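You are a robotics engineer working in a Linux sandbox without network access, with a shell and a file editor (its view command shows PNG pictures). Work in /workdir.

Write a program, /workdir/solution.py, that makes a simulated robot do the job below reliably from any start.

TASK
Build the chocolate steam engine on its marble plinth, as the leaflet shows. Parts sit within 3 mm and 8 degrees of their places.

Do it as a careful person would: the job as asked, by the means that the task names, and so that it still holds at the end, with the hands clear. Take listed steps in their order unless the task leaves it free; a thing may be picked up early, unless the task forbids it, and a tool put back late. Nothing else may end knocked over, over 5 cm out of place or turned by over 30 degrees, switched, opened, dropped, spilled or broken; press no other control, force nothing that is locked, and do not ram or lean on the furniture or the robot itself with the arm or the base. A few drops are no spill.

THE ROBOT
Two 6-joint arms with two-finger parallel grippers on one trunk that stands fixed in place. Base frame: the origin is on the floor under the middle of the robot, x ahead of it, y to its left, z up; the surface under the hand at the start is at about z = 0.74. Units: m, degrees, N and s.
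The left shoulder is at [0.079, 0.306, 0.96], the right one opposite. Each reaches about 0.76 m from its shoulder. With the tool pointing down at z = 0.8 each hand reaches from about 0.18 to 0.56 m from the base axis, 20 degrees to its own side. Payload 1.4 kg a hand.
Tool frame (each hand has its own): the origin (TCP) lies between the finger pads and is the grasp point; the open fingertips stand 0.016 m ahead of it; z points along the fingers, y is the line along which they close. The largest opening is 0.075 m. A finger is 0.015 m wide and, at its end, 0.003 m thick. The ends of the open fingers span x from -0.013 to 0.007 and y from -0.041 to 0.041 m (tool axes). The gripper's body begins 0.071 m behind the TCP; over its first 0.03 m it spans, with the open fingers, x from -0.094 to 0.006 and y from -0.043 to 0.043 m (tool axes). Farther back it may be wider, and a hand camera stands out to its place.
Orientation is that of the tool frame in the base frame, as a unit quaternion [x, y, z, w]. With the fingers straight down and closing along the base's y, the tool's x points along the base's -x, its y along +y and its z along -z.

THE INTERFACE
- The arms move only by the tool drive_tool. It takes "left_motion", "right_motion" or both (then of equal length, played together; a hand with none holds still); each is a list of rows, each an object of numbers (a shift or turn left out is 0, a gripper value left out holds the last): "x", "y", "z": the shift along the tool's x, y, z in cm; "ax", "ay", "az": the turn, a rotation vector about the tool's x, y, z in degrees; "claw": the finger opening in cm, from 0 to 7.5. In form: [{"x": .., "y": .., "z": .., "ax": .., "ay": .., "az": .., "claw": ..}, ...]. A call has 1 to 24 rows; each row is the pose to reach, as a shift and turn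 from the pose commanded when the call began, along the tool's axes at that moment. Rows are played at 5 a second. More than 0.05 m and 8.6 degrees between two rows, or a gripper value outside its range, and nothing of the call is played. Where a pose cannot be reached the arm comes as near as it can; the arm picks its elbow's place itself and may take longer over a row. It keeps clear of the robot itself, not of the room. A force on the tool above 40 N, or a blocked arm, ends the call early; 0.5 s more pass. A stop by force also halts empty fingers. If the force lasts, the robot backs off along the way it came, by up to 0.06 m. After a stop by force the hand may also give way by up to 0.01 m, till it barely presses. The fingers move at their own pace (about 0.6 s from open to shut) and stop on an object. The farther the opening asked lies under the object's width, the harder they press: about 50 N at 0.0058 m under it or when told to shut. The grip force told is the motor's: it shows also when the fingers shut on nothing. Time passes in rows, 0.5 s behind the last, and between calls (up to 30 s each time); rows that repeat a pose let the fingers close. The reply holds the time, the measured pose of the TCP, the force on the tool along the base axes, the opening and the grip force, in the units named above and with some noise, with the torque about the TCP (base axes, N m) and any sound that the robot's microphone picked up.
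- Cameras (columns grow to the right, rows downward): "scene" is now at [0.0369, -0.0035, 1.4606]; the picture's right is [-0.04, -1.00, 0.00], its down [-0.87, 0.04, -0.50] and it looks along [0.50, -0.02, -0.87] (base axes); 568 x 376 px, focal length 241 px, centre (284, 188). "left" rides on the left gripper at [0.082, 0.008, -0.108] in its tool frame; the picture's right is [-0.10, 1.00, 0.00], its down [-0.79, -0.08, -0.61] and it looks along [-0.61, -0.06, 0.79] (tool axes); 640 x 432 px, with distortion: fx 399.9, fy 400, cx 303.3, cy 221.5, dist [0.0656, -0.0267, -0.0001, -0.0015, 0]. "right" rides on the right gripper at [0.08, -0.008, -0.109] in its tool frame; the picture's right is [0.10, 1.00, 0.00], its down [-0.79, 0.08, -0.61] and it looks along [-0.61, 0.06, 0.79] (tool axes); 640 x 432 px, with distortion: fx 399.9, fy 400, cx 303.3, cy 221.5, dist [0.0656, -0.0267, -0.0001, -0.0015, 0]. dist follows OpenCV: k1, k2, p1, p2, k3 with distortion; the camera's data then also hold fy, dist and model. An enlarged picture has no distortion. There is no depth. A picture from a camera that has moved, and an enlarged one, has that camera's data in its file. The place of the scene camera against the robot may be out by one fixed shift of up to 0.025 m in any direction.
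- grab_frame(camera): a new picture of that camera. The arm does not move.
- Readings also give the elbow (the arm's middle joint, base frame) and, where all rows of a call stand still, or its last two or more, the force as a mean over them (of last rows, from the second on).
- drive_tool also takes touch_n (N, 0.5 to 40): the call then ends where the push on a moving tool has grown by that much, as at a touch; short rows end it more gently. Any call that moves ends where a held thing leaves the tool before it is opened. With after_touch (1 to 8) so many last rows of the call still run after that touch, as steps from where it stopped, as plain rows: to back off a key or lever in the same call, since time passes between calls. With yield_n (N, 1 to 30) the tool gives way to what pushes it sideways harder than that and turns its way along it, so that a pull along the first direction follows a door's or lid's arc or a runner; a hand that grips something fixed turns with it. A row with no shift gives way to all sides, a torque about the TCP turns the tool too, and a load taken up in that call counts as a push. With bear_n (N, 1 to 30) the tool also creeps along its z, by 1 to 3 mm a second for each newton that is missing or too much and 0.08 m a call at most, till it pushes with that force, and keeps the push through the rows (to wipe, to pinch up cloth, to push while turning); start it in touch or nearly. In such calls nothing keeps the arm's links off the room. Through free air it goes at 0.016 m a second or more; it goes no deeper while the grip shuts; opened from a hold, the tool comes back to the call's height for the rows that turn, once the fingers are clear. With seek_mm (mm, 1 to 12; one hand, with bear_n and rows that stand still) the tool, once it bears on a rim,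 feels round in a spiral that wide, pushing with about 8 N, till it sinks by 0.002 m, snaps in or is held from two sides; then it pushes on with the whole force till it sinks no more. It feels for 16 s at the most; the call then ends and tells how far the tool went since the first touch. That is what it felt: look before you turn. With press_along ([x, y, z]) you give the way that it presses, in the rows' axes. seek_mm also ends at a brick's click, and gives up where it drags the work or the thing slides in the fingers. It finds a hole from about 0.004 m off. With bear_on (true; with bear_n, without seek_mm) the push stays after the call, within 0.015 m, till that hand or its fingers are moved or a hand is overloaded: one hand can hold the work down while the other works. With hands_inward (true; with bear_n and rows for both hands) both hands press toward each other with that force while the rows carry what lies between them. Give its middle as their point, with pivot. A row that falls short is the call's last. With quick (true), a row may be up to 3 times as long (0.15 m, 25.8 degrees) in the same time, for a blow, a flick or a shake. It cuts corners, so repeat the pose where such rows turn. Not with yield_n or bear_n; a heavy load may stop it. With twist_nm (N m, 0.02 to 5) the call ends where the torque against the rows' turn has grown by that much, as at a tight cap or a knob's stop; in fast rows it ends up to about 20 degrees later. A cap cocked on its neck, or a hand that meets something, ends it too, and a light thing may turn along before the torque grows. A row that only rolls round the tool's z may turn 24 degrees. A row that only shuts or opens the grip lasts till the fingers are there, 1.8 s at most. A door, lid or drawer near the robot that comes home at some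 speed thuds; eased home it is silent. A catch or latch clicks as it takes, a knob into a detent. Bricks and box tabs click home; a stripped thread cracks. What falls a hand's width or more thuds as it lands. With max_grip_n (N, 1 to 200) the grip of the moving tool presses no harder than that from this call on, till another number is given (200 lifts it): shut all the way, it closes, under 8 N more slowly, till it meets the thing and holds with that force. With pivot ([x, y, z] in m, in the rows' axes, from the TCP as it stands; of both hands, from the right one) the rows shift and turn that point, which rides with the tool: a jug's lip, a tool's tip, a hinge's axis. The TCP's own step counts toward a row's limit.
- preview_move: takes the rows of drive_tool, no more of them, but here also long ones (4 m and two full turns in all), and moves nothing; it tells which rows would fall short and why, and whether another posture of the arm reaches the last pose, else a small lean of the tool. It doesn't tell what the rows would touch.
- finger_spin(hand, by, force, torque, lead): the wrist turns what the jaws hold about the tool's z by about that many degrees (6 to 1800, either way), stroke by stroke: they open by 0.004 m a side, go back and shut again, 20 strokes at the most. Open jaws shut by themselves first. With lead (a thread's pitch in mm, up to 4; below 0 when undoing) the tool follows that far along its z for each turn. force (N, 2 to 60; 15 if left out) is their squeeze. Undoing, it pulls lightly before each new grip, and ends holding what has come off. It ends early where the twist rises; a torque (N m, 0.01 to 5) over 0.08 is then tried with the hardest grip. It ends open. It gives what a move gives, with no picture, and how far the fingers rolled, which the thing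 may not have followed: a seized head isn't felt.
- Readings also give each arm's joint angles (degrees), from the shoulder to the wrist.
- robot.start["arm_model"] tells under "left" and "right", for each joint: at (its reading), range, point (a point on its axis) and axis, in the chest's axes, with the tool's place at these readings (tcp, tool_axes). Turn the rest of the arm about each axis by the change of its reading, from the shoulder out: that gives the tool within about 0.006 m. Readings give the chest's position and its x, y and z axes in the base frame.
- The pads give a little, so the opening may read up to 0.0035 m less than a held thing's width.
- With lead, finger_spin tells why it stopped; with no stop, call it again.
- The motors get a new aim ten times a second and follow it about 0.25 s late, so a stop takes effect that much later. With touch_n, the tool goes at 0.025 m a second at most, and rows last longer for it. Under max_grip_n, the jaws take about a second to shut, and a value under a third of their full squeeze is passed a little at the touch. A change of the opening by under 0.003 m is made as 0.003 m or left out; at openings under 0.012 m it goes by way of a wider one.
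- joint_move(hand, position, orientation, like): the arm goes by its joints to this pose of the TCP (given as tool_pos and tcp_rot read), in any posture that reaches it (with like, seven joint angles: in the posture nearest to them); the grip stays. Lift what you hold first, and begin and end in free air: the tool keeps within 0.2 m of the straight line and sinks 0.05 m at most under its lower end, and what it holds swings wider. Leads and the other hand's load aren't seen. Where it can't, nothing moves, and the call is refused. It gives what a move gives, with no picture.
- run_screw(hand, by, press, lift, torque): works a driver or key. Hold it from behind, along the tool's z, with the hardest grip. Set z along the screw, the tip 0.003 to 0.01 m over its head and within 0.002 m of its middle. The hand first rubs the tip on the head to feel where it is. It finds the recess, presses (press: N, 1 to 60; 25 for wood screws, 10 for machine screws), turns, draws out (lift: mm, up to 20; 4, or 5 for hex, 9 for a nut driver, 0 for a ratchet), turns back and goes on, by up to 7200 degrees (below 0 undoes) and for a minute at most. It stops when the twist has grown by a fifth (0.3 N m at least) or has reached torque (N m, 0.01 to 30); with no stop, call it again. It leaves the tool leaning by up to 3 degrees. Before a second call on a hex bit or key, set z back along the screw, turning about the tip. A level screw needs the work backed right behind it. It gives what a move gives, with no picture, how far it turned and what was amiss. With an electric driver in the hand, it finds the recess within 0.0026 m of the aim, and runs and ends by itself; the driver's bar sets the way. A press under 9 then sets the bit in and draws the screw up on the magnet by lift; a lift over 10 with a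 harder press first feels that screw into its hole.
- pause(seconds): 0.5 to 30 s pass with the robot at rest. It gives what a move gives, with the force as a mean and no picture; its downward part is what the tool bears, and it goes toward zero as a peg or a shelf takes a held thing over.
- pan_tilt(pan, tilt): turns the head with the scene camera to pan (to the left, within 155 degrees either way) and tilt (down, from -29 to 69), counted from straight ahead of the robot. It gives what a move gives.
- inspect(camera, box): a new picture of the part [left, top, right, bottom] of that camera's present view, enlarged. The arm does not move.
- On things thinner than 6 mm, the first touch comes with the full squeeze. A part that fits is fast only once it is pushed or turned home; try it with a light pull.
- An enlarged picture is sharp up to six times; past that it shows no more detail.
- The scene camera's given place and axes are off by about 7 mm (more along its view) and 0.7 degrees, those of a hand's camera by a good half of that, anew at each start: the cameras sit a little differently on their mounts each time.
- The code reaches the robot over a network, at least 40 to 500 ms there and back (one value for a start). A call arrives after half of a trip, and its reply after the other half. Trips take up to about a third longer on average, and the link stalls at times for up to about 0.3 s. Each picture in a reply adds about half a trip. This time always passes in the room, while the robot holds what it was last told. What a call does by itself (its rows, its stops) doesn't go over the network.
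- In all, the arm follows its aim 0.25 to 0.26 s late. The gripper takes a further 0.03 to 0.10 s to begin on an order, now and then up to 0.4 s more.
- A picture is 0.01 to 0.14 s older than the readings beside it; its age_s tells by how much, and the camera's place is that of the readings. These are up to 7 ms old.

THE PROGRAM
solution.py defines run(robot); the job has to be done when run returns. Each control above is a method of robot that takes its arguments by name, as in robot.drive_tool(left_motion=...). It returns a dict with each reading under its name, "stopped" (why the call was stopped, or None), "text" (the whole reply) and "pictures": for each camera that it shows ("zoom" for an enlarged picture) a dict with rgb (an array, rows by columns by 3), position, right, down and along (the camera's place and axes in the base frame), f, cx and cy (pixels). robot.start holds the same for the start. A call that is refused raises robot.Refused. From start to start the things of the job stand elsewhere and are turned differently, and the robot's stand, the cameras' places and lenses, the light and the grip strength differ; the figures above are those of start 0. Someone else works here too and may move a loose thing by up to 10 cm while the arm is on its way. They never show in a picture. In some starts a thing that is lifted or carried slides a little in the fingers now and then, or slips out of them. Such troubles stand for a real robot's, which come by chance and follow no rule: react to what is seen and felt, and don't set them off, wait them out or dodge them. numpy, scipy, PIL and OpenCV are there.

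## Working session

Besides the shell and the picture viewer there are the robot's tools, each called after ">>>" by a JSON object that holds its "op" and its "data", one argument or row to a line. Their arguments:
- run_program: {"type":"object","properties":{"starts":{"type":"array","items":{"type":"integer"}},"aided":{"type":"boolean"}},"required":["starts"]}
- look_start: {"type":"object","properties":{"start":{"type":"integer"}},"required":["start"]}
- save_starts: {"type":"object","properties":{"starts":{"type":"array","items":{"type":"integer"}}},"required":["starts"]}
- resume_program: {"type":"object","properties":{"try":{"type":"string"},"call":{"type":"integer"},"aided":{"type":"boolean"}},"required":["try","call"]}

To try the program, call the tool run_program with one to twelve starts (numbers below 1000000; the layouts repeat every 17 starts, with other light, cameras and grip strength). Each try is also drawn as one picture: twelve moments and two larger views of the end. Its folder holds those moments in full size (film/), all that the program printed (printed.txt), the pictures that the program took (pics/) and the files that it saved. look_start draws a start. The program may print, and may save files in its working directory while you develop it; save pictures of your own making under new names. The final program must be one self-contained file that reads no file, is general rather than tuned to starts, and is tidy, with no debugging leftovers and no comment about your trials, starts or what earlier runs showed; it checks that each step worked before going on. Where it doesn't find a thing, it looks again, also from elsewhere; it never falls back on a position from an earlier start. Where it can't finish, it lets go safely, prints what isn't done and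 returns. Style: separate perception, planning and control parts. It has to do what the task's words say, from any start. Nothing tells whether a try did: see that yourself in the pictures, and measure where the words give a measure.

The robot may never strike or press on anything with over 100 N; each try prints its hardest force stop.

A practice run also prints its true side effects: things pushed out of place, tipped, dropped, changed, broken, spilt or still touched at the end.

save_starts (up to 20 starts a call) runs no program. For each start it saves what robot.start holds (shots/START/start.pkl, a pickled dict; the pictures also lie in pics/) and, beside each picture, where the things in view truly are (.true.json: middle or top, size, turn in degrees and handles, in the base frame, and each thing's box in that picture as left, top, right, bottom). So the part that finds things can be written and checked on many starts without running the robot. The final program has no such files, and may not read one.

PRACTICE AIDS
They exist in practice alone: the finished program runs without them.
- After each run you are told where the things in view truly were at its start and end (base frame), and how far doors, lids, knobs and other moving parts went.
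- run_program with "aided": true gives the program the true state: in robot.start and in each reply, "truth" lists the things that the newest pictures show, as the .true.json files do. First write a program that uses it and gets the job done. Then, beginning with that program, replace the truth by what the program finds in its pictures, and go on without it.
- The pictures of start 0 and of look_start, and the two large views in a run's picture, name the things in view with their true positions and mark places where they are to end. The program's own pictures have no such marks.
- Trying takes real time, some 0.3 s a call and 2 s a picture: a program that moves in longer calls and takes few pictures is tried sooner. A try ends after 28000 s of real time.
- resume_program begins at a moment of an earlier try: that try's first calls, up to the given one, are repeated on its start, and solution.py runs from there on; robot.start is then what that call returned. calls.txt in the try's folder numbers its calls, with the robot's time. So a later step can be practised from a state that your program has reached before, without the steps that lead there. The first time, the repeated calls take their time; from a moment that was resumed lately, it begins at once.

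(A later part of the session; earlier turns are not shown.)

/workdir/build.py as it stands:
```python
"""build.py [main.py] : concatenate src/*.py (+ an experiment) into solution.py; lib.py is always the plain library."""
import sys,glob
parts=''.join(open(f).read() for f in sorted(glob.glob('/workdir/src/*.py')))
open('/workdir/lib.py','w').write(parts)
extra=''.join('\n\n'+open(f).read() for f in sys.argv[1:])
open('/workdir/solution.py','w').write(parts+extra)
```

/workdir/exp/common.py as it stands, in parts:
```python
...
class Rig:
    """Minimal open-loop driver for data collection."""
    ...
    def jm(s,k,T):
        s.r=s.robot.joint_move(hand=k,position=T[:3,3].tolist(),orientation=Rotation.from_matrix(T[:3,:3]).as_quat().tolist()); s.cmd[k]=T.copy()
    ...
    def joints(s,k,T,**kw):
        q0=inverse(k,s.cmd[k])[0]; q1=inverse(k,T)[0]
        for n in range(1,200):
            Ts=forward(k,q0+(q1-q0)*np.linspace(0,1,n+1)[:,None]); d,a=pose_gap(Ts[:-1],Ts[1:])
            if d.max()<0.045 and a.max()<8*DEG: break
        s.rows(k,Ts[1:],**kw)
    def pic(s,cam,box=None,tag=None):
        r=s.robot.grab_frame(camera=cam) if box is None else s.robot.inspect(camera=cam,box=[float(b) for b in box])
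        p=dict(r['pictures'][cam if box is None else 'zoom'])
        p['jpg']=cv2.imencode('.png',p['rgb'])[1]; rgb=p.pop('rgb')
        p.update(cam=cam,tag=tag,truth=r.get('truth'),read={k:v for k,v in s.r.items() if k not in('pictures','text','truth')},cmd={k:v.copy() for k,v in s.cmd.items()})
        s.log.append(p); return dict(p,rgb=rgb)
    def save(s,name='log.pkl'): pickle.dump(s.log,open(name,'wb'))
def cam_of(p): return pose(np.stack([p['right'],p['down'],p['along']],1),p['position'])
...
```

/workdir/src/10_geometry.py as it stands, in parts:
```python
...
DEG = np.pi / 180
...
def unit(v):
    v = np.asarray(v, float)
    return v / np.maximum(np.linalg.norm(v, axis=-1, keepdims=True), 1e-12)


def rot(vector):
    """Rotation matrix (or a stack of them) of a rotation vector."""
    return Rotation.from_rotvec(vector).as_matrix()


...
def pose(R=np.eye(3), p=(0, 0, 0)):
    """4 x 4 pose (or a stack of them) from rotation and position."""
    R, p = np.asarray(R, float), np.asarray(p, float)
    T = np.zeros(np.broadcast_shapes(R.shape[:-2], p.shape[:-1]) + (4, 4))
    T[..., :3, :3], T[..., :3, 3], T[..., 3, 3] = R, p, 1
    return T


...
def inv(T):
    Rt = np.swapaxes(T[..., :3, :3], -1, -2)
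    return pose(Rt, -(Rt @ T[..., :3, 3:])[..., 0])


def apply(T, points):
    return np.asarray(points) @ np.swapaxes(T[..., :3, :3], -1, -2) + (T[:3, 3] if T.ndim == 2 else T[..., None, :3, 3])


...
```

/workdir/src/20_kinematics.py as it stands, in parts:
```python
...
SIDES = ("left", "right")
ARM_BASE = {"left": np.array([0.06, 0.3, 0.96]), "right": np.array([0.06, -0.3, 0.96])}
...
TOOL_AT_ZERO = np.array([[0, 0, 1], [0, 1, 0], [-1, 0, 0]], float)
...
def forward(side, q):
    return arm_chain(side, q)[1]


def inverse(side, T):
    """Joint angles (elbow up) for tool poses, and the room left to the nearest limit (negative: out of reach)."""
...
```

```bash
cd /workdir; head -30 runs/006_start0/printed.txt | cut -c1-130; ls -la --time-style=full-iso runs/006_start0/solution.py runs/006_start5/film.png runs/006_start0/film.png solution.py
```

```text
jm 1.3 [0.9 0.5 0.4] [ 0.   0.2 -0.3  0.1 -0.1  0.4] [ 0.  -0.7  1.4] [ 21.5  -3.1 131.6  42.2  -5.5 -48.5]
   pause [ 0.8  0.  -0.1] [-0.   0.2 -0.1 -0.1 -0.   0. ] [ 0.1 -0.5  0.2]
   small 0.8 [-0.6 -0.8 -0.9] [-0.1 -0.   0.3 -0.2 -0.  -0.1] [-0.6 -0.5 -0.2]
   small 0.9 [-0.  -1.1 -0.6] [-0.2 -0.1  0.2 -0.2  0.  -0.3] [ 0.6  0.2 -0.5]
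   small 0.8 [0.9 0.3 0.9] [-0.1 -0.  -0.2  0.1  0.1 -0.2] [ 0.1 -0.6  0.4]
jm 1.5 [-0.2 -2.4  1.6] [-0.3 -0.1 -0.2  0.2 -0.  -0. ] [-5.1  0.8 -0.4] [-20.   37.4  77.5  58.3   1.9  46.6]
   pause [-0.2 -2.5  1.7] [-0.3 -0.2 -0.1  0.1 -0.2 -0. ] [-1.7 -0.6 -0.2]
   small 0.9 [-0.1 -1.2  2.2] [-0.1 -0.3 -0.1  0.1 -0.2  0.1] [-0.9  0.   0.9]
   small 0.8 [-0.7 -1.8  1.8] [-0.2 -0.4  0.2 -0.  -0.2 -0. ] [-0.4 -0.6  0.5]
   small 0.9 [-0.7 -1.3  0.2] [-0.1 -0.1  0.1  0.  -0.1 -0.2] [-0.6  0.9 -0.1]
jm 1.2 [ 0.2 -0.4 -1.5] [ 0.1  0.4 -0.3  0.2 -0.4  0.2] [ 2.9 -1.3  0.8] [-29.   18.8 107.6  29.3   9.6  12.1]
   pause [ 0.1 -0.4 -1.7] [ 0.1  0.4 -0.3  0.1 -0.4  0.2] [1.2 0.  0.2]
   small 0.8 [-0.5 -0.1 -0.9] [ 0.1  0.3 -0.3  0.4 -0.4  0.1] [ 2.5 -1.   0.3]
   small 0.9 [-0.5 -0.7 -2.4] [ 0.   0.5 -0.2  0.2 -0.4  0. ] [ 0.1 -0.6 -0.6]
   small 0.8 [-0.4 -0.9 -1.5] [ 0.   0.4 -0.4  0.4 -0.4  0.1] [0.7 0.1 0.5]
jm 1.2 [ 0.3  0.1 -1.3] [ 0.1  0.2  0.  -0.2 -0.1  0.1] [-0.5 -0.4 -0.7] [ -7.5  14.1 111.7  52.    0.5 -40. ]
   pause [ 0.3  0.3 -1.3] [ 0.1  0.4 -0.1 -0.  -0.1  0.2] [-0.1 -0.2 -0.3]
   small 0.8 [-0.6  1.1  0.3] [ 0.2 -0.1  0.1  0.1 -0.1  0.4] [-0.5 -1.3 -0.5]
   small 0.8 [0.5 1.1 1.2] [ 0.2 -0.1 -0.2  0.2 -0.1  0.3] [-0.3  0.2  0.4]
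   small 0.9 [0.1 0.5 0.3] [ 0.1 -0.1  0.1 -0.1 -0.   0.2] [ 0.4 -0.1 -1. ]
jm 1.2 [-0.2  0.5 -0.2] [ 0.2  0.3 -0.2  0.3 -0.3  0.3] [2.7 0.  0.6] [ 10.7 -10.6 142.3  19.5 -25.7  15.2]
   pause [-0.2  0.4 -0.3] [ 0.2  0.4 -0.3  0.4 -0.2  0.2] [-0.2 -0.6  0.4]
   small 0.9 [-0.9  0.3 -1.3] [ 0.2  0.2  0.1  0.  -0.3  0.3] [-0.7 -1.2 -1. ]
   small 0.8 [-1.1 -0.3 -1.5] [ 0.1  0.3  0.1  0.1 -0.2  0.2] [ 0.  -0.5  0.1]
   small 0.9 [-0.9 -0.6 -0.9] [ 0.   0.   0.2 -0.1 -0.3  0.1] [-0.9 -0.3  0.6]
jm 1.6 [-0.5 -0.8  2. ] [ 0.  -0.7  0.8 -0.6 -0.3 -0. ] [-4.4  0.8 -1.6] [-9.4 44.9 64.8 50.5  2.4 -1.5]
   pause [-0.5 -0.8  2.2] [ 0.  -0.7  0.8 -0.6 -0.3 -0. ] [-2.5 -0.6  1. ]
   small 0.8 [ 0.1 -0.4  1.3] [ 0.1 -0.5  0.7 -0.7 -0.3 -0.1] [-4.4  0.5 -0.5]
   small 0.8 [-0.6 -0.9 -0.7] [-0.1 -0.1  0.3 -0.2  0.1 -0.2] [-4.2  0.7 -0.3]
   small 0.9 [-0.4 -0.   1.9] [ 0.  -0.4  0.4 -0.2 -0.1  0. ] [-1.3 -0.1 -0.5]
-rw-r--r-- 1 agent agent 1384654 1970-01-01 00:00:00.000000000 +0000 runs/006_start0/film.png
-rw-r--r-- 1 agent agent    8563 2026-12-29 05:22:57.583436982 +0000 runs/006_start0/solution.py
-rw-r--r-- 1 agent agent 1418915 1970-01-01 00:00:00.000000000 +0000 runs/006_start5/film.png
-rw-r--r-- 1 agent agent    8563 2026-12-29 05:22:44.843164687 +0000 solution.py
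```

```bash
cd /workdir; cat >> exp/common.py <<'E'
CAM_NOM={'left':([0.080,0.0078,-0.1085],[-0.098,0.995,0],[-0.609,-0.0595,0.791]),'right':([0.080,-0.0078,-0.1095],[0.098,0.995,0],[-0.609,0.0595,0.791])}
def mount(k):
    p,r,a=CAM_NOM[k]; a=unit(a); d=unit(np.cross(a,r)); return pose(np.stack([np.cross(d,a),d,a],1),p)
def park(g):
    for k,s in (('left',1),('right',-1)):
        g.joints(k,forward(k,np.array([s*80,-10,112,70,0,0])*DEG))
def survey(g):
    g.r=g.robot.pan_tilt(pan=0,tilt=56); g.r=g.robot.pause(seconds=0.5)
    p=g.pic('scene',tag='full'); C=cam_of(p); truth=list(p['truth'] or [])
    for x in (0.34,0.66):
        for y in (0.52,0.17,-0.17,-0.48):
            P=np.array([[x+a*.19,y+b*.21,z] for a in(-1,1) for b in(-1,1) for z in(.74,.79)]); c=apply(inv(C),P); u=c[:,:2]/c[:,2:]*p['f']+[p['cx'],p['cy']]
            b=np.r_[np.maximum(u.min(0),0),np.minimum(u.max(0),[568,376])]
            t=g.pic('scene',b,tag='tile'); truth+=t['truth'] or []
    out={}
    for t in truth: out[(t['name'],tuple(t['centre']))]=t
    return p,list(out.values())
def zoom_on(g,cam,p,P,rad,tag):
    c=apply(inv(cam_of(p)),P); u=c[:2]/c[2]*p['f']+[p['cx'],p['cy']]; r=rad/c[2]*p['f']; W,H=(568,376) if cam=='scene' else (640,432)
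    r=min(max(r,H/12),H/2); u=np.clip(u,[r*W/H,r],[W-r*W/H,H-r])
    return g.pic(cam,[u[0]-r*W/H,u[1]-r,u[0]+r*W/H,u[1]+r],tag)
def views(k,P,dist,n,rng,zmin=0.85):
    N=4000; M=mount(k); base=np.arctan2(*(P-ARM_BASE[k])[1::-1])
    Rs=rot(Z*(base+rng.uniform(-1.5,1.5,(N,1))))@rot(Y*(np.pi/2-rng.uniform(-.6,.6,(N,1))))@rot(X*rng.uniform(-3,3,(N,1)))@TOOL_AT_ZERO
    look=apply(M,unit([0.02,-0.22,1])*dist)
    T=pose(Rs,P-Rs@look); q,room=inverse(k,T); cam=(T@M)[:,:3,3]
    ok=(room>6*DEG)&(T[:,2,3]>zmin)&(cam[:,2]>zmin+.02)&(T[:,0,3]<0.62)&(T[:,0,3]>0.15)&(abs(q[:,4])<50*DEG)
    T,q,d=T[ok],q[ok],unit(cam[ok]-P)
    if not len(T): return []
    pick=[int(np.argmax(d[:,2]))]
    while len(pick)<n: pick.append(int(np.argmin((d@d[pick].T).max(1))))
    return [T[i] for i in sorted(pick,key=lambda i:q[i,5])]
E
cat > exp/e2.py <<'E'
def run(robot):
    g=Rig(robot); rng=np.random.default_rng(0)
    for k in SIDES: g.pic(k,tag='fingers')
    park(g); p,truth=survey(g); print(len(truth))
    for t in truth:
        if 'board' not in t['name']: zoom_on(g,'scene',p,np.array(t['centre']),max(t['size'])*.55+.035,('scene',t))
    for k in SIDES:
        done=set()
        for t in sorted(truth,key=lambda t:np.linalg.norm(np.array(t['centre'])-ARM_BASE[k])):
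            P=np.array(t['centre']); r=np.linalg.norm((P-ARM_BASE[k])[:2])
            if 'board' in t['name'] or r>(0.62 if 'plinth' in t['name'] else 0.47) or t['name'] in done: continue
            done.add(t['name']); big=max(t['size'])>.15
            for T in views(k,P,0.3 if big else 0.23,7 if big else 5,rng):
                up=g.cmd[k].copy(); up[2,3]=max(up[2,3],0.88)
                g.jm(k,T); g.r=robot.pause(seconds=0.5)
                f=g.pic(k,tag=('full',t))
                if not big: zoom_on(g,k,f,P,max(t['size'])*.55+.024,('zoom',t))
        g.jm(k,forward(k,np.array([(80 if k=='left' else -80),-10,112,70,0,0])*DEG))
    g.save()
E
python3 build.py exp/common.py exp/e2.py
```

```text
(no output)
```

>>> {"op": "run_program", "data": {
  "starts": [10,13,15,11],
  "aided": true
}}

```text
start 10: the program ran to its end; ended at 171 s after 174 calls; force stops 0; side effects: none; picture: runs/007_start10/film.png
truly, at the start (base frame, m): marble track plinth middle [0.482, 0.037, 0.774], turned -93.0 degrees; chocolate wheelset middle [0.37, 0.12, 0.757], turned 48.0 degrees; chocolate wheelset middle [0.519, 0.424, 0.763], turned 0.0 degrees; chocolate wheelset middle [0.28, 0.4, 0.757], turned 148.0 degrees; chocolate footplate middle [0.634, 0.207, 0.755], turned 86.0 degrees; chocolate boiler middle [0.742, 0.397, 0.768], turned -53.0 degrees; chocolate funnel middle [0.476, -0.438, 0.751], turned -167.0 degrees; steam dome middle [0.27, -0.232, 0.751], turned -17.0 degrees; sand dome middle [0.354, -0.159, 0.748], turned 162.0 degrees; chocolate lamp middle [0.638, -0.099, 0.75], turned -14.0 degrees; chocolate cab middle [0.812, -0.222, 0.768], turned 149.0 degrees; cab roof middle [0.336, 0.513, 0.749], turned -173.0 degrees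; coal bunker middle [0.622, -0.02, 0.752], turned 108.0 degrees; coal truffle middle [0.506, -0.258, 0.758], turned 139.0 degrees; coal truffle middle [0.599, -0.241, 0.758], turned 107.0 degrees; parts board middle [0.55, 0.323, 0.745], turned -86.0 degrees
truly, at the end (base frame, m): marble track plinth middle [0.482, 0.037, 0.774], turned -93.0 degrees; chocolate wheelset middle [0.37, 0.12, 0.757], turned 48.0 degrees; chocolate wheelset middle [0.519, 0.424, 0.763], turned 0.0 degrees; chocolate wheelset middle [0.28, 0.4, 0.757], turned 148.0 degrees; chocolate footplate middle [0.634, 0.207, 0.755], turned 86.0 degrees; chocolate boiler middle [0.742, 0.397, 0.768], turned -53.0 degrees; chocolate funnel middle [0.476, -0.438, 0.751], turned -167.0 degrees; steam dome middle [0.27, -0.232, 0.751], turned -17.0 degrees; sand dome middle [0.354, -0.159, 0.748], turned 162.0 degrees; chocolate lamp middle [0.638, -0.099, 0.75], turned -14.0 degrees; chocolate cab middle [0.812, -0.222, 0.768], turned 149.0 degrees; cab roof middle [0.336, 0.513, 0.749], turned -173.0 degrees; coal bunker middle [0.622, -0.02, 0.752], turned 108.0 degrees; coal truffle middle [0.506, -0.258, 0.758], turned 139.0 degrees; coal truffle middle [0.599, -0.241, 0.758], turned 107.0 degrees
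15

start 13: the program crashed; ended at 17 s after 37 calls; force stops 0; side effects: none; picture: runs/007_start13/film.png
truly, at the start (base frame, m): marble track plinth middle [0.382, 0.053, 0.774], turned -4.0 degrees; chocolate wheelset middle [0.362, 0.506, 0.757], turned 59.0 degrees; chocolate wheelset middle [0.521, 0.217, 0.76], turned -29.0 degrees; chocolate wheelset middle [0.721, 0.374, 0.757], turned -65.0 degrees; chocolate footplate middle [0.295, 0.272, 0.749], turned 80.0 degrees; chocolate boiler middle [0.536, 0.395, 0.774], turned -21.0 degrees; chocolate funnel middle [0.509, -0.272, 0.764], turned 129.0 degrees; steam dome middle [0.646, 0.047, 0.751], turned -159.0 degrees; sand dome middle [0.493, -0.38, 0.754], turned -51.0 degrees; chocolate lamp middle [0.473, -0.165, 0.756], turned -4.0 degrees; chocolate cab middle [0.398, -0.323, 0.774], turned -44.0 degrees; cab roof middle [0.61, 0.133, 0.749], turned -71.0 degrees; coal bunker middle [0.65, -0.415, 0.755], turned -31.0 degrees; coal truffle middle [0.428, -0.374, 0.758], turned 143.0 degrees; coal truffle middle [0.72, -0.191, 0.752], turned -31.0 degrees; parts board middle [0.53, 0.345, 0.745], turned -90.0 degrees
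truly, at the end (base frame, m): marble track plinth middle [0.382, 0.053, 0.774], turned -4.0 degrees; chocolate wheelset middle [0.362, 0.506, 0.757], turned 59.0 degrees; chocolate wheelset middle [0.521, 0.217, 0.76], turned -29.0 degrees; chocolate footplate middle [0.295, 0.272, 0.749], turned 80.0 degrees; chocolate boiler middle [0.536, 0.395, 0.774], turned -21.0 degrees; chocolate funnel middle [0.509, -0.272, 0.764], turned 129.0 degrees; steam dome middle [0.646, 0.047, 0.751], turned -159.0 degrees; sand dome middle [0.493, -0.38, 0.754], turned -51.0 degrees; chocolate lamp middle [0.473, -0.165, 0.756], turned -4.0 degrees; chocolate cab middle [0.398, -0.323, 0.774], turned -44.0 degrees; cab roof middle [0.61, 0.133, 0.749], turned -71.0 degrees; coal bunker middle [0.65, -0.415, 0.755], turned -31.0 degrees; coal truffle middle [0.428, -0.374, 0.758], turned 143.0 degrees; coal truffle middle [0.72, -0.191, 0.752], turned -31.0 degrees; parts board middle [0.53, 0.345, 0.745], turned -90.0 degrees
15
Traceback (most recent call last):
  File "solution.py", line 230, in run
    g.jm(k,T); g.r=robot.pause(seconds=0.5)
    ~~~~^^^^^
  File "solution.py", line 152, in jm
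    s.r=s.robot.joint_move(hand=k,position=T[:3,3].tolist(),orientation=Rotation.from_matrix(T[:3,:3]).as_quat().tolist()); s.cmd[k]=T.copy()
        ~~~~~~~~~~~~~~~~~~^^^^^^^^^^^^^^^^^^^^^^^^^^^^^^^^^^^^^^^^^^^^^^^^^^^^^^^^^^^^^^^^^^^^^^^^^^^^^^^^^^^^^^^^^^^^^^^^
Refused: it found no way there; nothing moved

start 15: the program ran to its end; ended at 154 s after 214 calls; force stops 0; side effects: none; picture: runs/007_start15/film.png
truly, at the start (base frame, m): marble track plinth middle [0.534, -0.046, 0.774], turned -94.0 degrees; chocolate wheelset middle [0.295, 0.271, 0.757], turned -57.0 degrees; chocolate wheelset middle [0.334, -0.004, 0.757], turned -12.0 degrees; chocolate wheelset middle [0.511, 0.433, 0.757], turned 71.0 degrees; chocolate footplate middle [0.543, 0.263, 0.755], turned -89.0 degrees; chocolate boiler middle [0.64, -0.024, 0.768], turned -84.0 degrees; chocolate funnel middle [0.37, -0.354, 0.758], turned 1.0 degrees; steam dome middle [0.672, -0.198, 0.754], turned -142.0 degrees; sand dome middle [0.646, -0.15, 0.748], turned -72.0 degrees; chocolate cab middle [0.488, -0.29, 0.774], turned -94.0 degrees; cab roof middle [0.345, 0.14, 0.749], turned -41.0 degrees; coal bunker middle [0.479, -0.492, 0.756], turned -154.0 degrees; coal truffle middle [0.551, -0.494, 0.749], turned -7.0 degrees; coal truffle middle [0.451, -0.23, 0.758], turned -166.0 degrees; parts board middle [0.561, -0.343, 0.743], turned -90.0 degrees; parts board middle [0.543, 0.259, 0.745], turned -89.0 degrees
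truly, at the end (base frame, m): marble track plinth middle [0.534, -0.046, 0.774], turned -94.0 degrees; chocolate wheelset middle [0.295, 0.271, 0.757], turned -57.0 degrees; chocolate wheelset middle [0.334, -0.004, 0.757], turned -12.0 degrees; chocolate wheelset middle [0.511, 0.433, 0.757], turned 71.0 degrees; chocolate footplate middle [0.543, 0.263, 0.755], turned -89.0 degrees; chocolate boiler middle [0.64, -0.024, 0.768], turned -84.0 degrees; chocolate funnel middle [0.37, -0.354, 0.758], turned 1.0 degrees; steam dome middle [0.672, -0.198, 0.754], turned -142.0 degrees; sand dome middle [0.646, -0.15, 0.748], turned -72.0 degrees; chocolate lamp middle [0.594, -0.422, 0.756], turned 158.0 degrees; chocolate cab middle [0.488, -0.29, 0.774], turned -94.0 degrees; cab roof middle [0.345, 0.14, 0.749], turned -41.0 degrees; coal bunker middle [0.479, -0.492, 0.756], turned -154.0 degrees; coal truffle middle [0.551, -0.494, 0.749], turned -7.0 degrees; coal truffle middle [0.451, -0.23, 0.758], turned -166.0 degrees
15

start 11: the program ran to its end; ended at 155 s after 194 calls; force stops 0; side effects: none; picture: runs/007_start11/film.png
truly, at the start (base frame, m): marble track plinth middle [0.399, 0.14, 0.774], turned -121.0 degrees; chocolate wheelset middle [0.309, 0.476, 0.757], turned -120.0 degrees; chocolate wheelset middle [0.633, 0.227, 0.757], turned 157.0 degrees; chocolate footplate middle [0.533, 0.436, 0.755], turned -91.0 degrees; chocolate boiler middle [0.688, 0.514, 0.772], turned 157.0 degrees; chocolate funnel middle [0.47, -0.151, 0.764], turned -169.0 degrees; steam dome middle [0.503, -0.27, 0.757], turned 38.0 degrees; sand dome middle [0.335, -0.13, 0.748], turned -164.0 degrees; chocolate lamp middle [0.345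, -0.054, 0.75], turned 158.0 degrees; chocolate cab middle [0.54, -0.129, 0.774], turned -102.0 degrees; coal bunker middle [0.406, -0.198, 0.758], turned -88.0 degrees; coal truffle middle [0.382, -0.079, 0.749], turned 83.0 degrees; coal truffle middle [0.585, 0.042, 0.752], turned 55.0 degrees; parts board middle [0.53, -0.145, 0.743], turned -90.0 degrees
truly, at the end (base frame, m): marble track plinth middle [0.399, 0.14, 0.774], turned -121.0 degrees; chocolate wheelset middle [0.309, 0.476, 0.757], turned -120.0 degrees; chocolate wheelset middle [0.631, 0.397, 0.763], turned 81.0 degrees; chocolate wheelset middle [0.633, 0.227, 0.757], turned 157.0 degrees; chocolate footplate middle [0.533, 0.436, 0.755], turned -91.0 degrees; chocolate boiler middle [0.688, 0.514, 0.772], turned 157.0 degrees; chocolate funnel middle [0.47, -0.151, 0.764], turned -169.0 degrees; steam dome middle [0.503, -0.27, 0.757], turned 38.0 degrees; sand dome middle [0.335, -0.13, 0.748], turned -164.0 degrees; chocolate lamp middle [0.345, -0.054, 0.75], turned 158.0 degrees; chocolate cab middle [0.54, -0.129, 0.774], turned -102.0 degrees; cab roof middle [0.708, 0.361, 0.749], turned -166.0 degrees; coal bunker middle [0.406, -0.198, 0.758], turned -88.0 degrees; coal truffle middle [0.382, -0.079, 0.749], turned 83.0 degrees; coal truffle middle [0.585, 0.042, 0.752], turned 55.0 degrees
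15
```

```bash
cd /workdir; ls runs; ls -la runs/007_start10; du -sh runs; df -h . | tail -1
```

```text
002_start1
003_start0
004_start0
006_start0
006_start5
007_start10
007_start11
007_start13
007_start15
total 34868
drwxr-xr-x  4 agent agent     4096 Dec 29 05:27 .
drwxr-xr-x 11 agent agent     4096 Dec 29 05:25 ..
-rw-r--r--  1 agent agent     3438 Jan  1  1970 calls.txt
drwxr-xr-x  2 agent agent     4096 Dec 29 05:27 film
-rw-r--r--  1 agent agent  1341289 Jan  1  1970 film.png
-rw-r--r--  1 agent agent 34315604 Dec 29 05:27 log.pkl
drwxr-xr-x  2 agent agent    12288 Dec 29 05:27 pics
-rw-r--r--  1 agent agent        3 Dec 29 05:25 printed.txt
-rw-r--r--  1 agent agent    10632 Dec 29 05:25 solution.py
257M	runs
/dev/vda        252G  1.7G   80G   3% /
```

```bash
cd /workdir; cat > dev.py <<'E'
from lib import *
import pickle,glob,os,time
np.set_printoptions(precision=2,suppress=True,linewidth=200)
def load(path):
    L=pickle.load(open(path,'rb'))
    for i,p in enumerate(L): p['rgb']=cv2.imdecode(p.pop('jpg'),1); p['id']=(path.split('/')[-2],i)
    return L
def sheet(out,ims,cols,size=None,labels=None):
    ims=[im if size is None else cv2.resize(im,size,interpolation=cv2.INTER_AREA) for im in ims]
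    h=max(i.shape[0] for i in ims);w=max(i.shape[1] for i in ims);rows=(len(ims)+cols-1)//cols
    M=np.zeros((rows*h,cols*w,3),np.uint8)
    for k,i in enumerate(ims):
        y,x=k//cols*h,k%cols*w; M[y:y+i.shape[0],x:x+i.shape[1]]=i
        if labels: cv2.putText(M,str(labels[k]),(x+3,y+14),0,0.45,(255,255,0),1,cv2.LINE_AA)
    cv2.imwrite(out,M[...,::-1])
def bright(im,g=0.7): return (255*(im/255.)**g).astype(np.uint8)
E
python3 - <<'E'
from dev import *
for s in (10,11,15):
    L=load(f'runs/007_start{s}/log.pkl')
    import collections
    print(s,collections.Counter((p['cam'],p['tag'][0],p['tag'][1]['name']) for p in L if isinstance(p['tag'],tuple) and p['cam']!='scene'))
L=load('runs/007_start11/log.pkl')
S=[p for p in L if p['tag'] in('full','tile')]
sheet('tmp/a.png',[p['rgb'] for p in S],3)
S=[p for p in L if isinstance(p['tag'],tuple) and p['tag'][0]=='full' and 'plinth' in p['tag'][1]['name']]
sheet('tmp/b.png',[p['rgb'] for p in S[:9]],3)
E
```

```text
10 Counter({('left', 'full', 'marble track plinth'): 7, ('right', 'full', 'marble track plinth'): 7, ('left', 'full', 'chocolate wheelset'): 5, ('left', 'zoom', 'chocolate wheelset'): 5, ('left', 'full', 'cab roof'): 5, ('left', 'zoom', 'cab roof'): 5, ('right', 'full', 'steam dome'): 5, ('right', 'zoom', 'steam dome'): 5, ('right', 'full', 'chocolate funnel'): 5, ('right', 'zoom', 'chocolate funnel'): 5, ('right', 'full', 'coal truffle'): 5, ('right', 'zoom', 'coal truffle'): 5})
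11 Counter({('left', 'full', 'marble track plinth'): 7, ('right', 'full', 'marble track plinth'): 7, ('left', 'full', 'chocolate wheelset'): 5, ('left', 'zoom', 'chocolate wheelset'): 5, ('left', 'full', 'chocolate lamp'): 5, ('left', 'zoom', 'chocolate lamp'): 5, ('right', 'full', 'coal bunker'): 5, ('right', 'zoom', 'coal bunker'): 5, ('right', 'full', 'chocolate lamp'): 5, ('right', 'zoom', 'chocolate lamp'): 5, ('right', 'full', 'chocolate funnel'): 5, ('right', 'zoom', 'chocolate funnel'): 5, ('right', 'full', 'steam dome'): 5, ('right', 'zoom', 'steam dome'): 5})
15 Counter({('left', 'full', 'marble track plinth'): 7, ('right', 'full', 'marble track plinth'): 7, ('left', 'full', 'chocolate wheelset'): 5, ('left', 'zoom', 'chocolate wheelset'): 5, ('left', 'full', 'cab roof'): 5, ('left', 'zoom', 'cab roof'): 5, ('right', 'full', 'chocolate funnel'): 5, ('right', 'zoom', 'chocolate funnel'): 5, ('right', 'full', 'coal truffle'): 5, ('right', 'zoom', 'coal truffle'): 5, ('right', 'full', 'chocolate wheelset'): 5, ('right', 'zoom', 'chocolate wheelset'): 5, ('right', 'full', 'chocolate cab'): 5, ('right', 'zoom', 'chocolate cab'): 5, ('right', 'full', 'coal bunker'): 5, ('right', 'zoom', 'coal bunker'): 5})
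```

View /workdir/tmp/a.png

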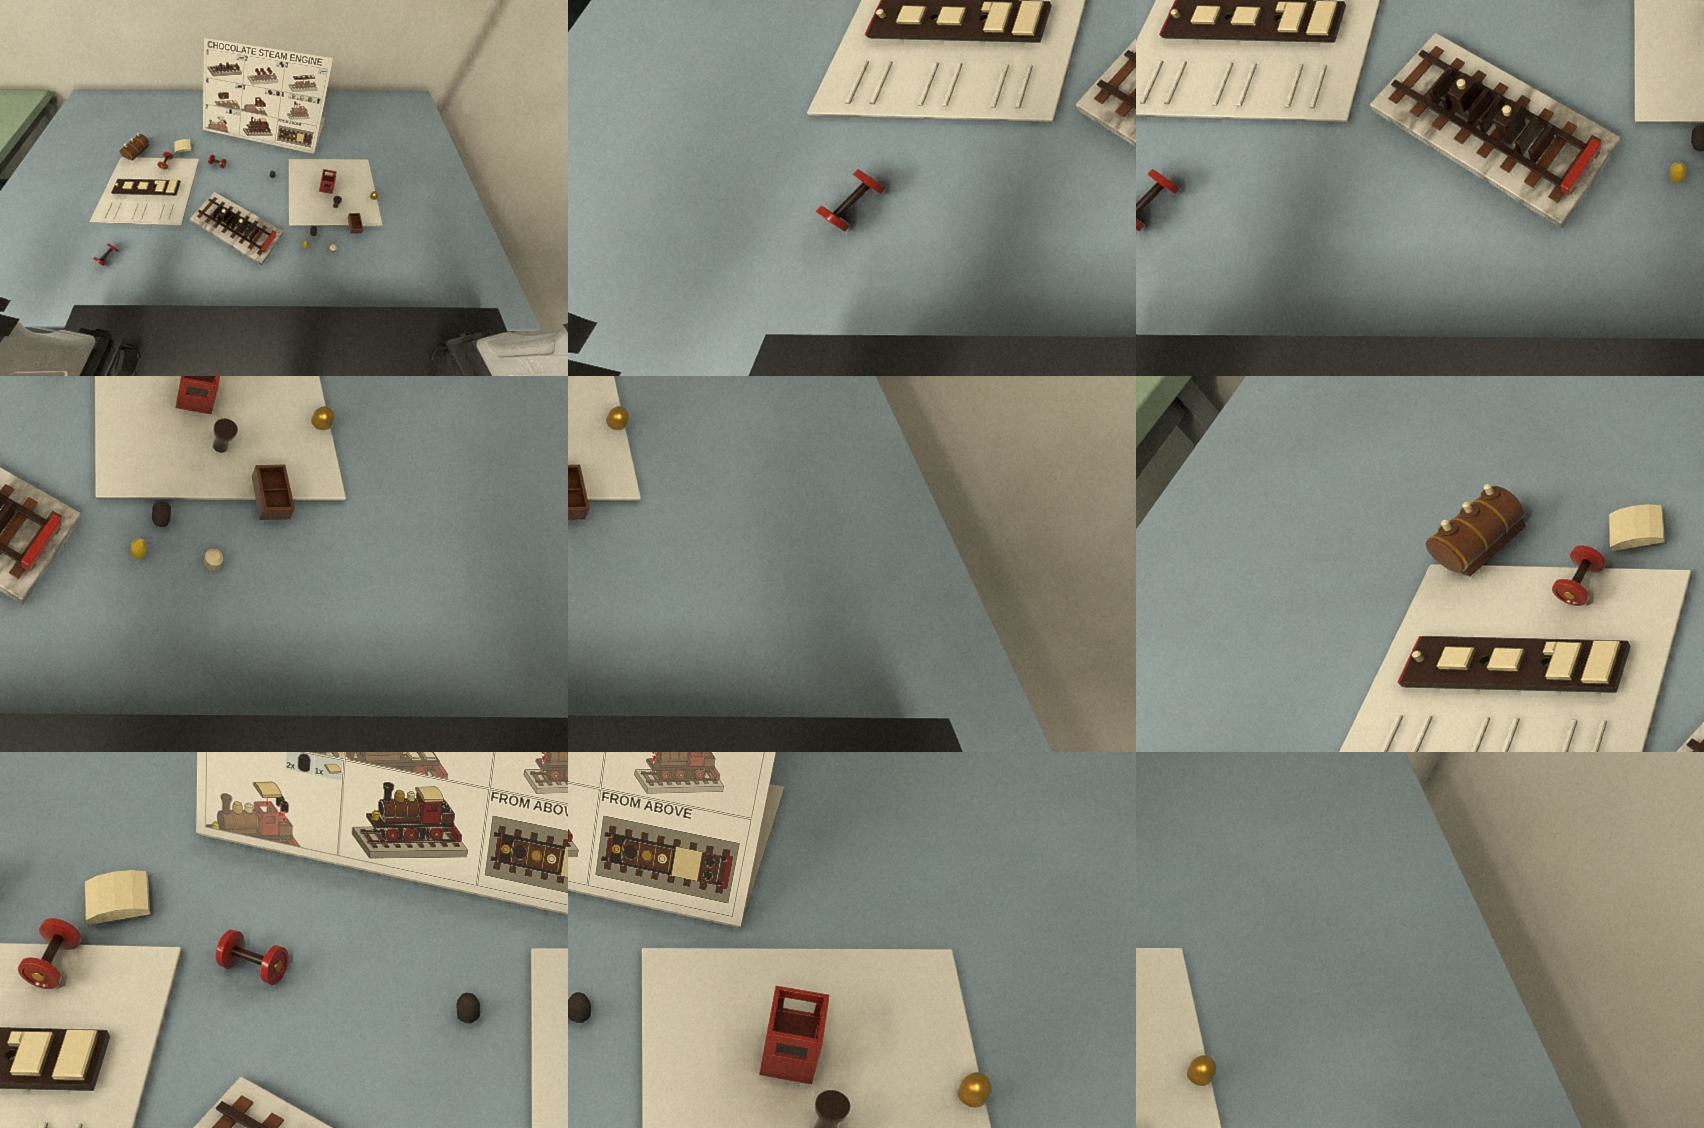

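View /workdir/tmp/b.png

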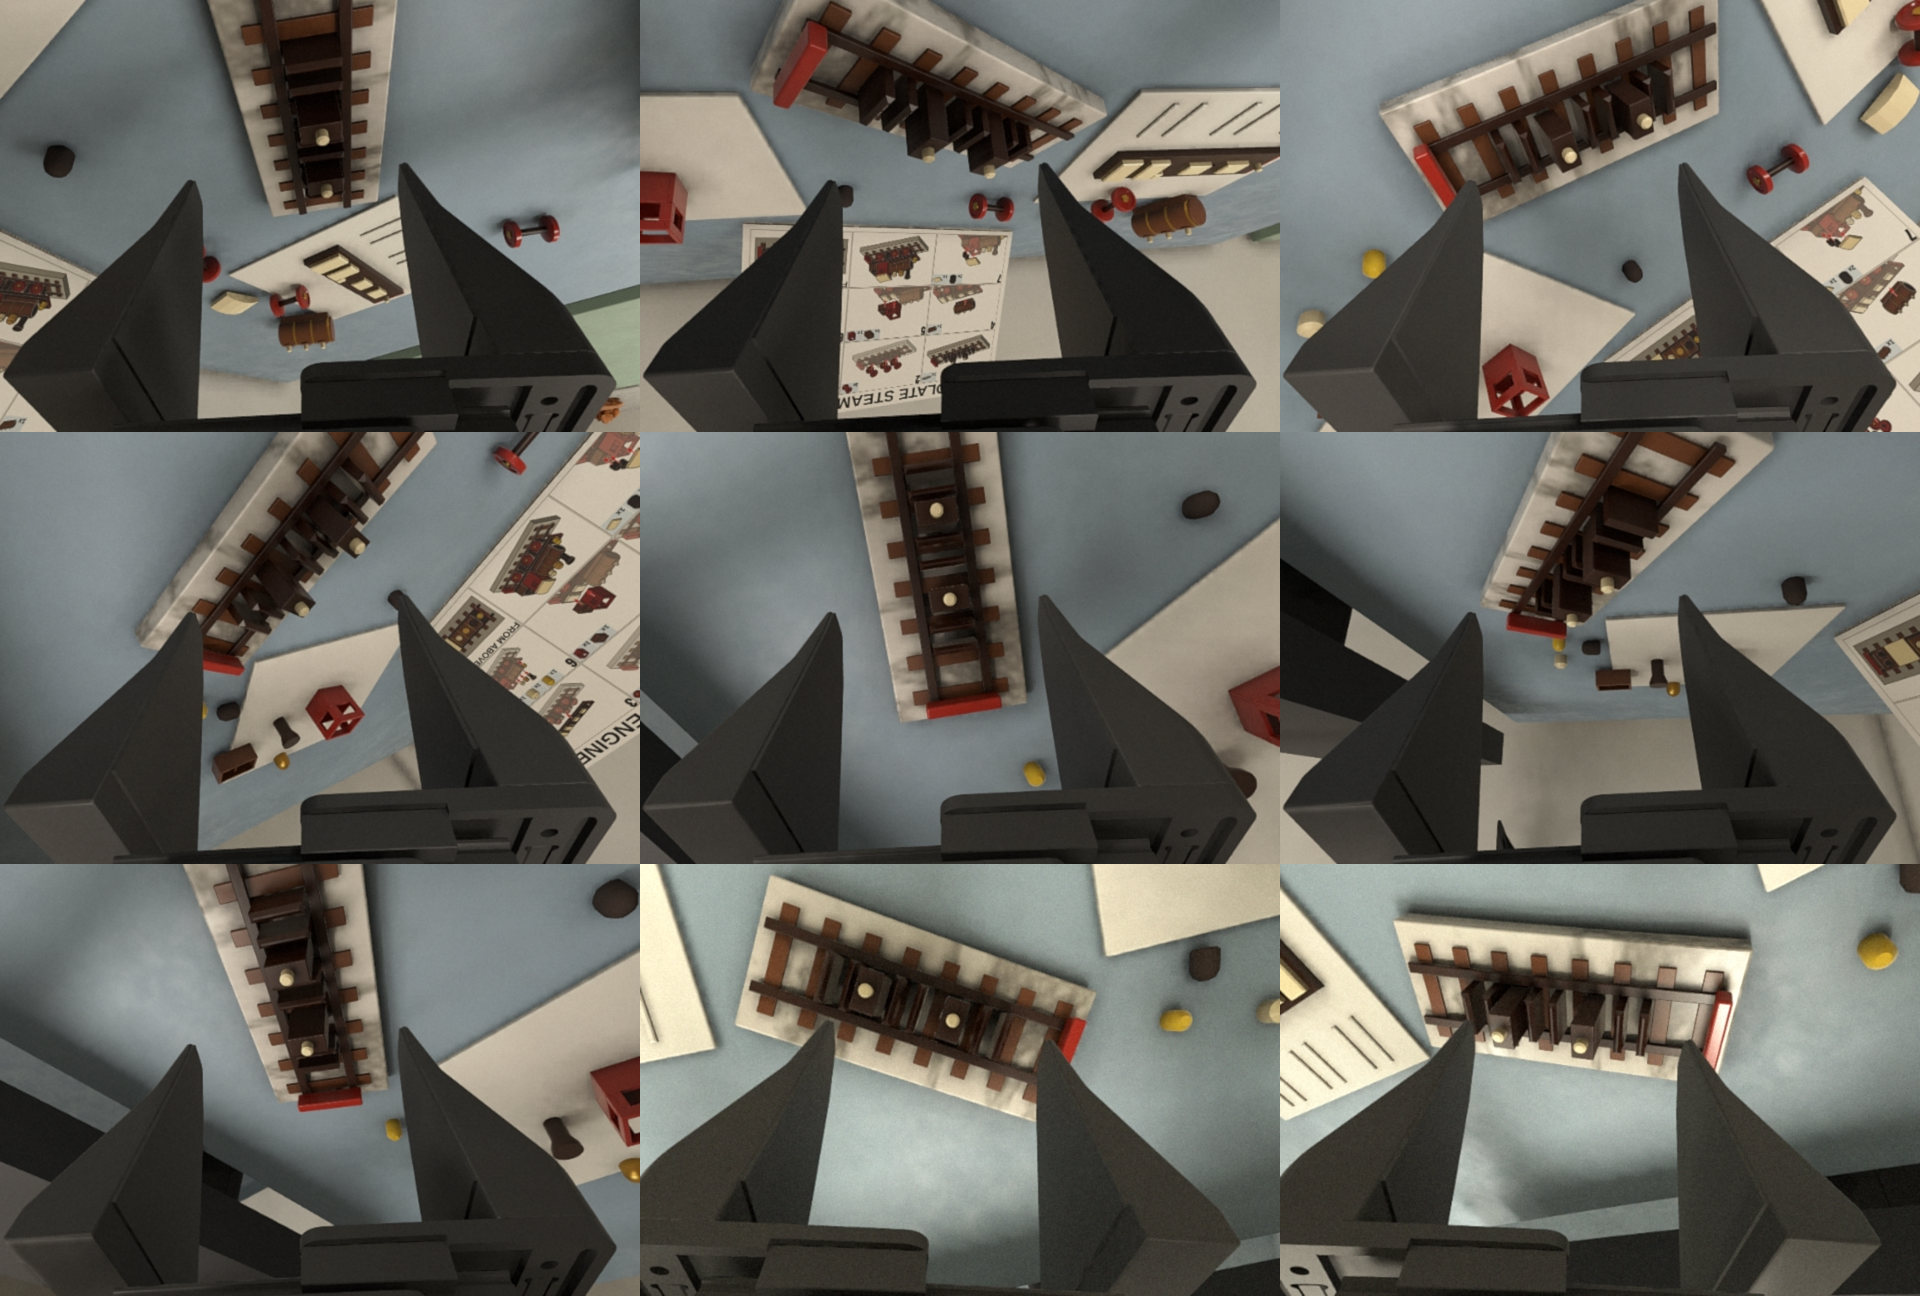

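```bash
cd /workdir; python3 - <<'E'
from dev import *
L=sum((load(f'runs/007_start{s}/log.pkl') for s in (10,11,15)),[])
def sel(n,k=4): return [p for p in L if isinstance(p['tag'],tuple) and p['tag'][0]=='zoom' and n in p['tag'][1]['name']]
S=sel('wheelset')[:4]+sel('roof')[:4]+sel('chocolate cab')[:4]+sel('bunker')[:4]
sheet('tmp/a.png',[bright(p['rgb'][::-1,::-1]) for p in S],4,(480,324),[p['id'] for p in S])
S=sel('funnel')[:5]+sel('funnel')[5:8]+sel('steam')[:2]+sel('lamp')[:2]+sel('truffle')[1:3]+sel('truffle')[5:7]
sheet('tmp/b.png',[bright(p['rgb'][::-1,::-1]) for p in S],4,(480,324),[p['id'] for p in S])
E
```

```text
(no output)
```

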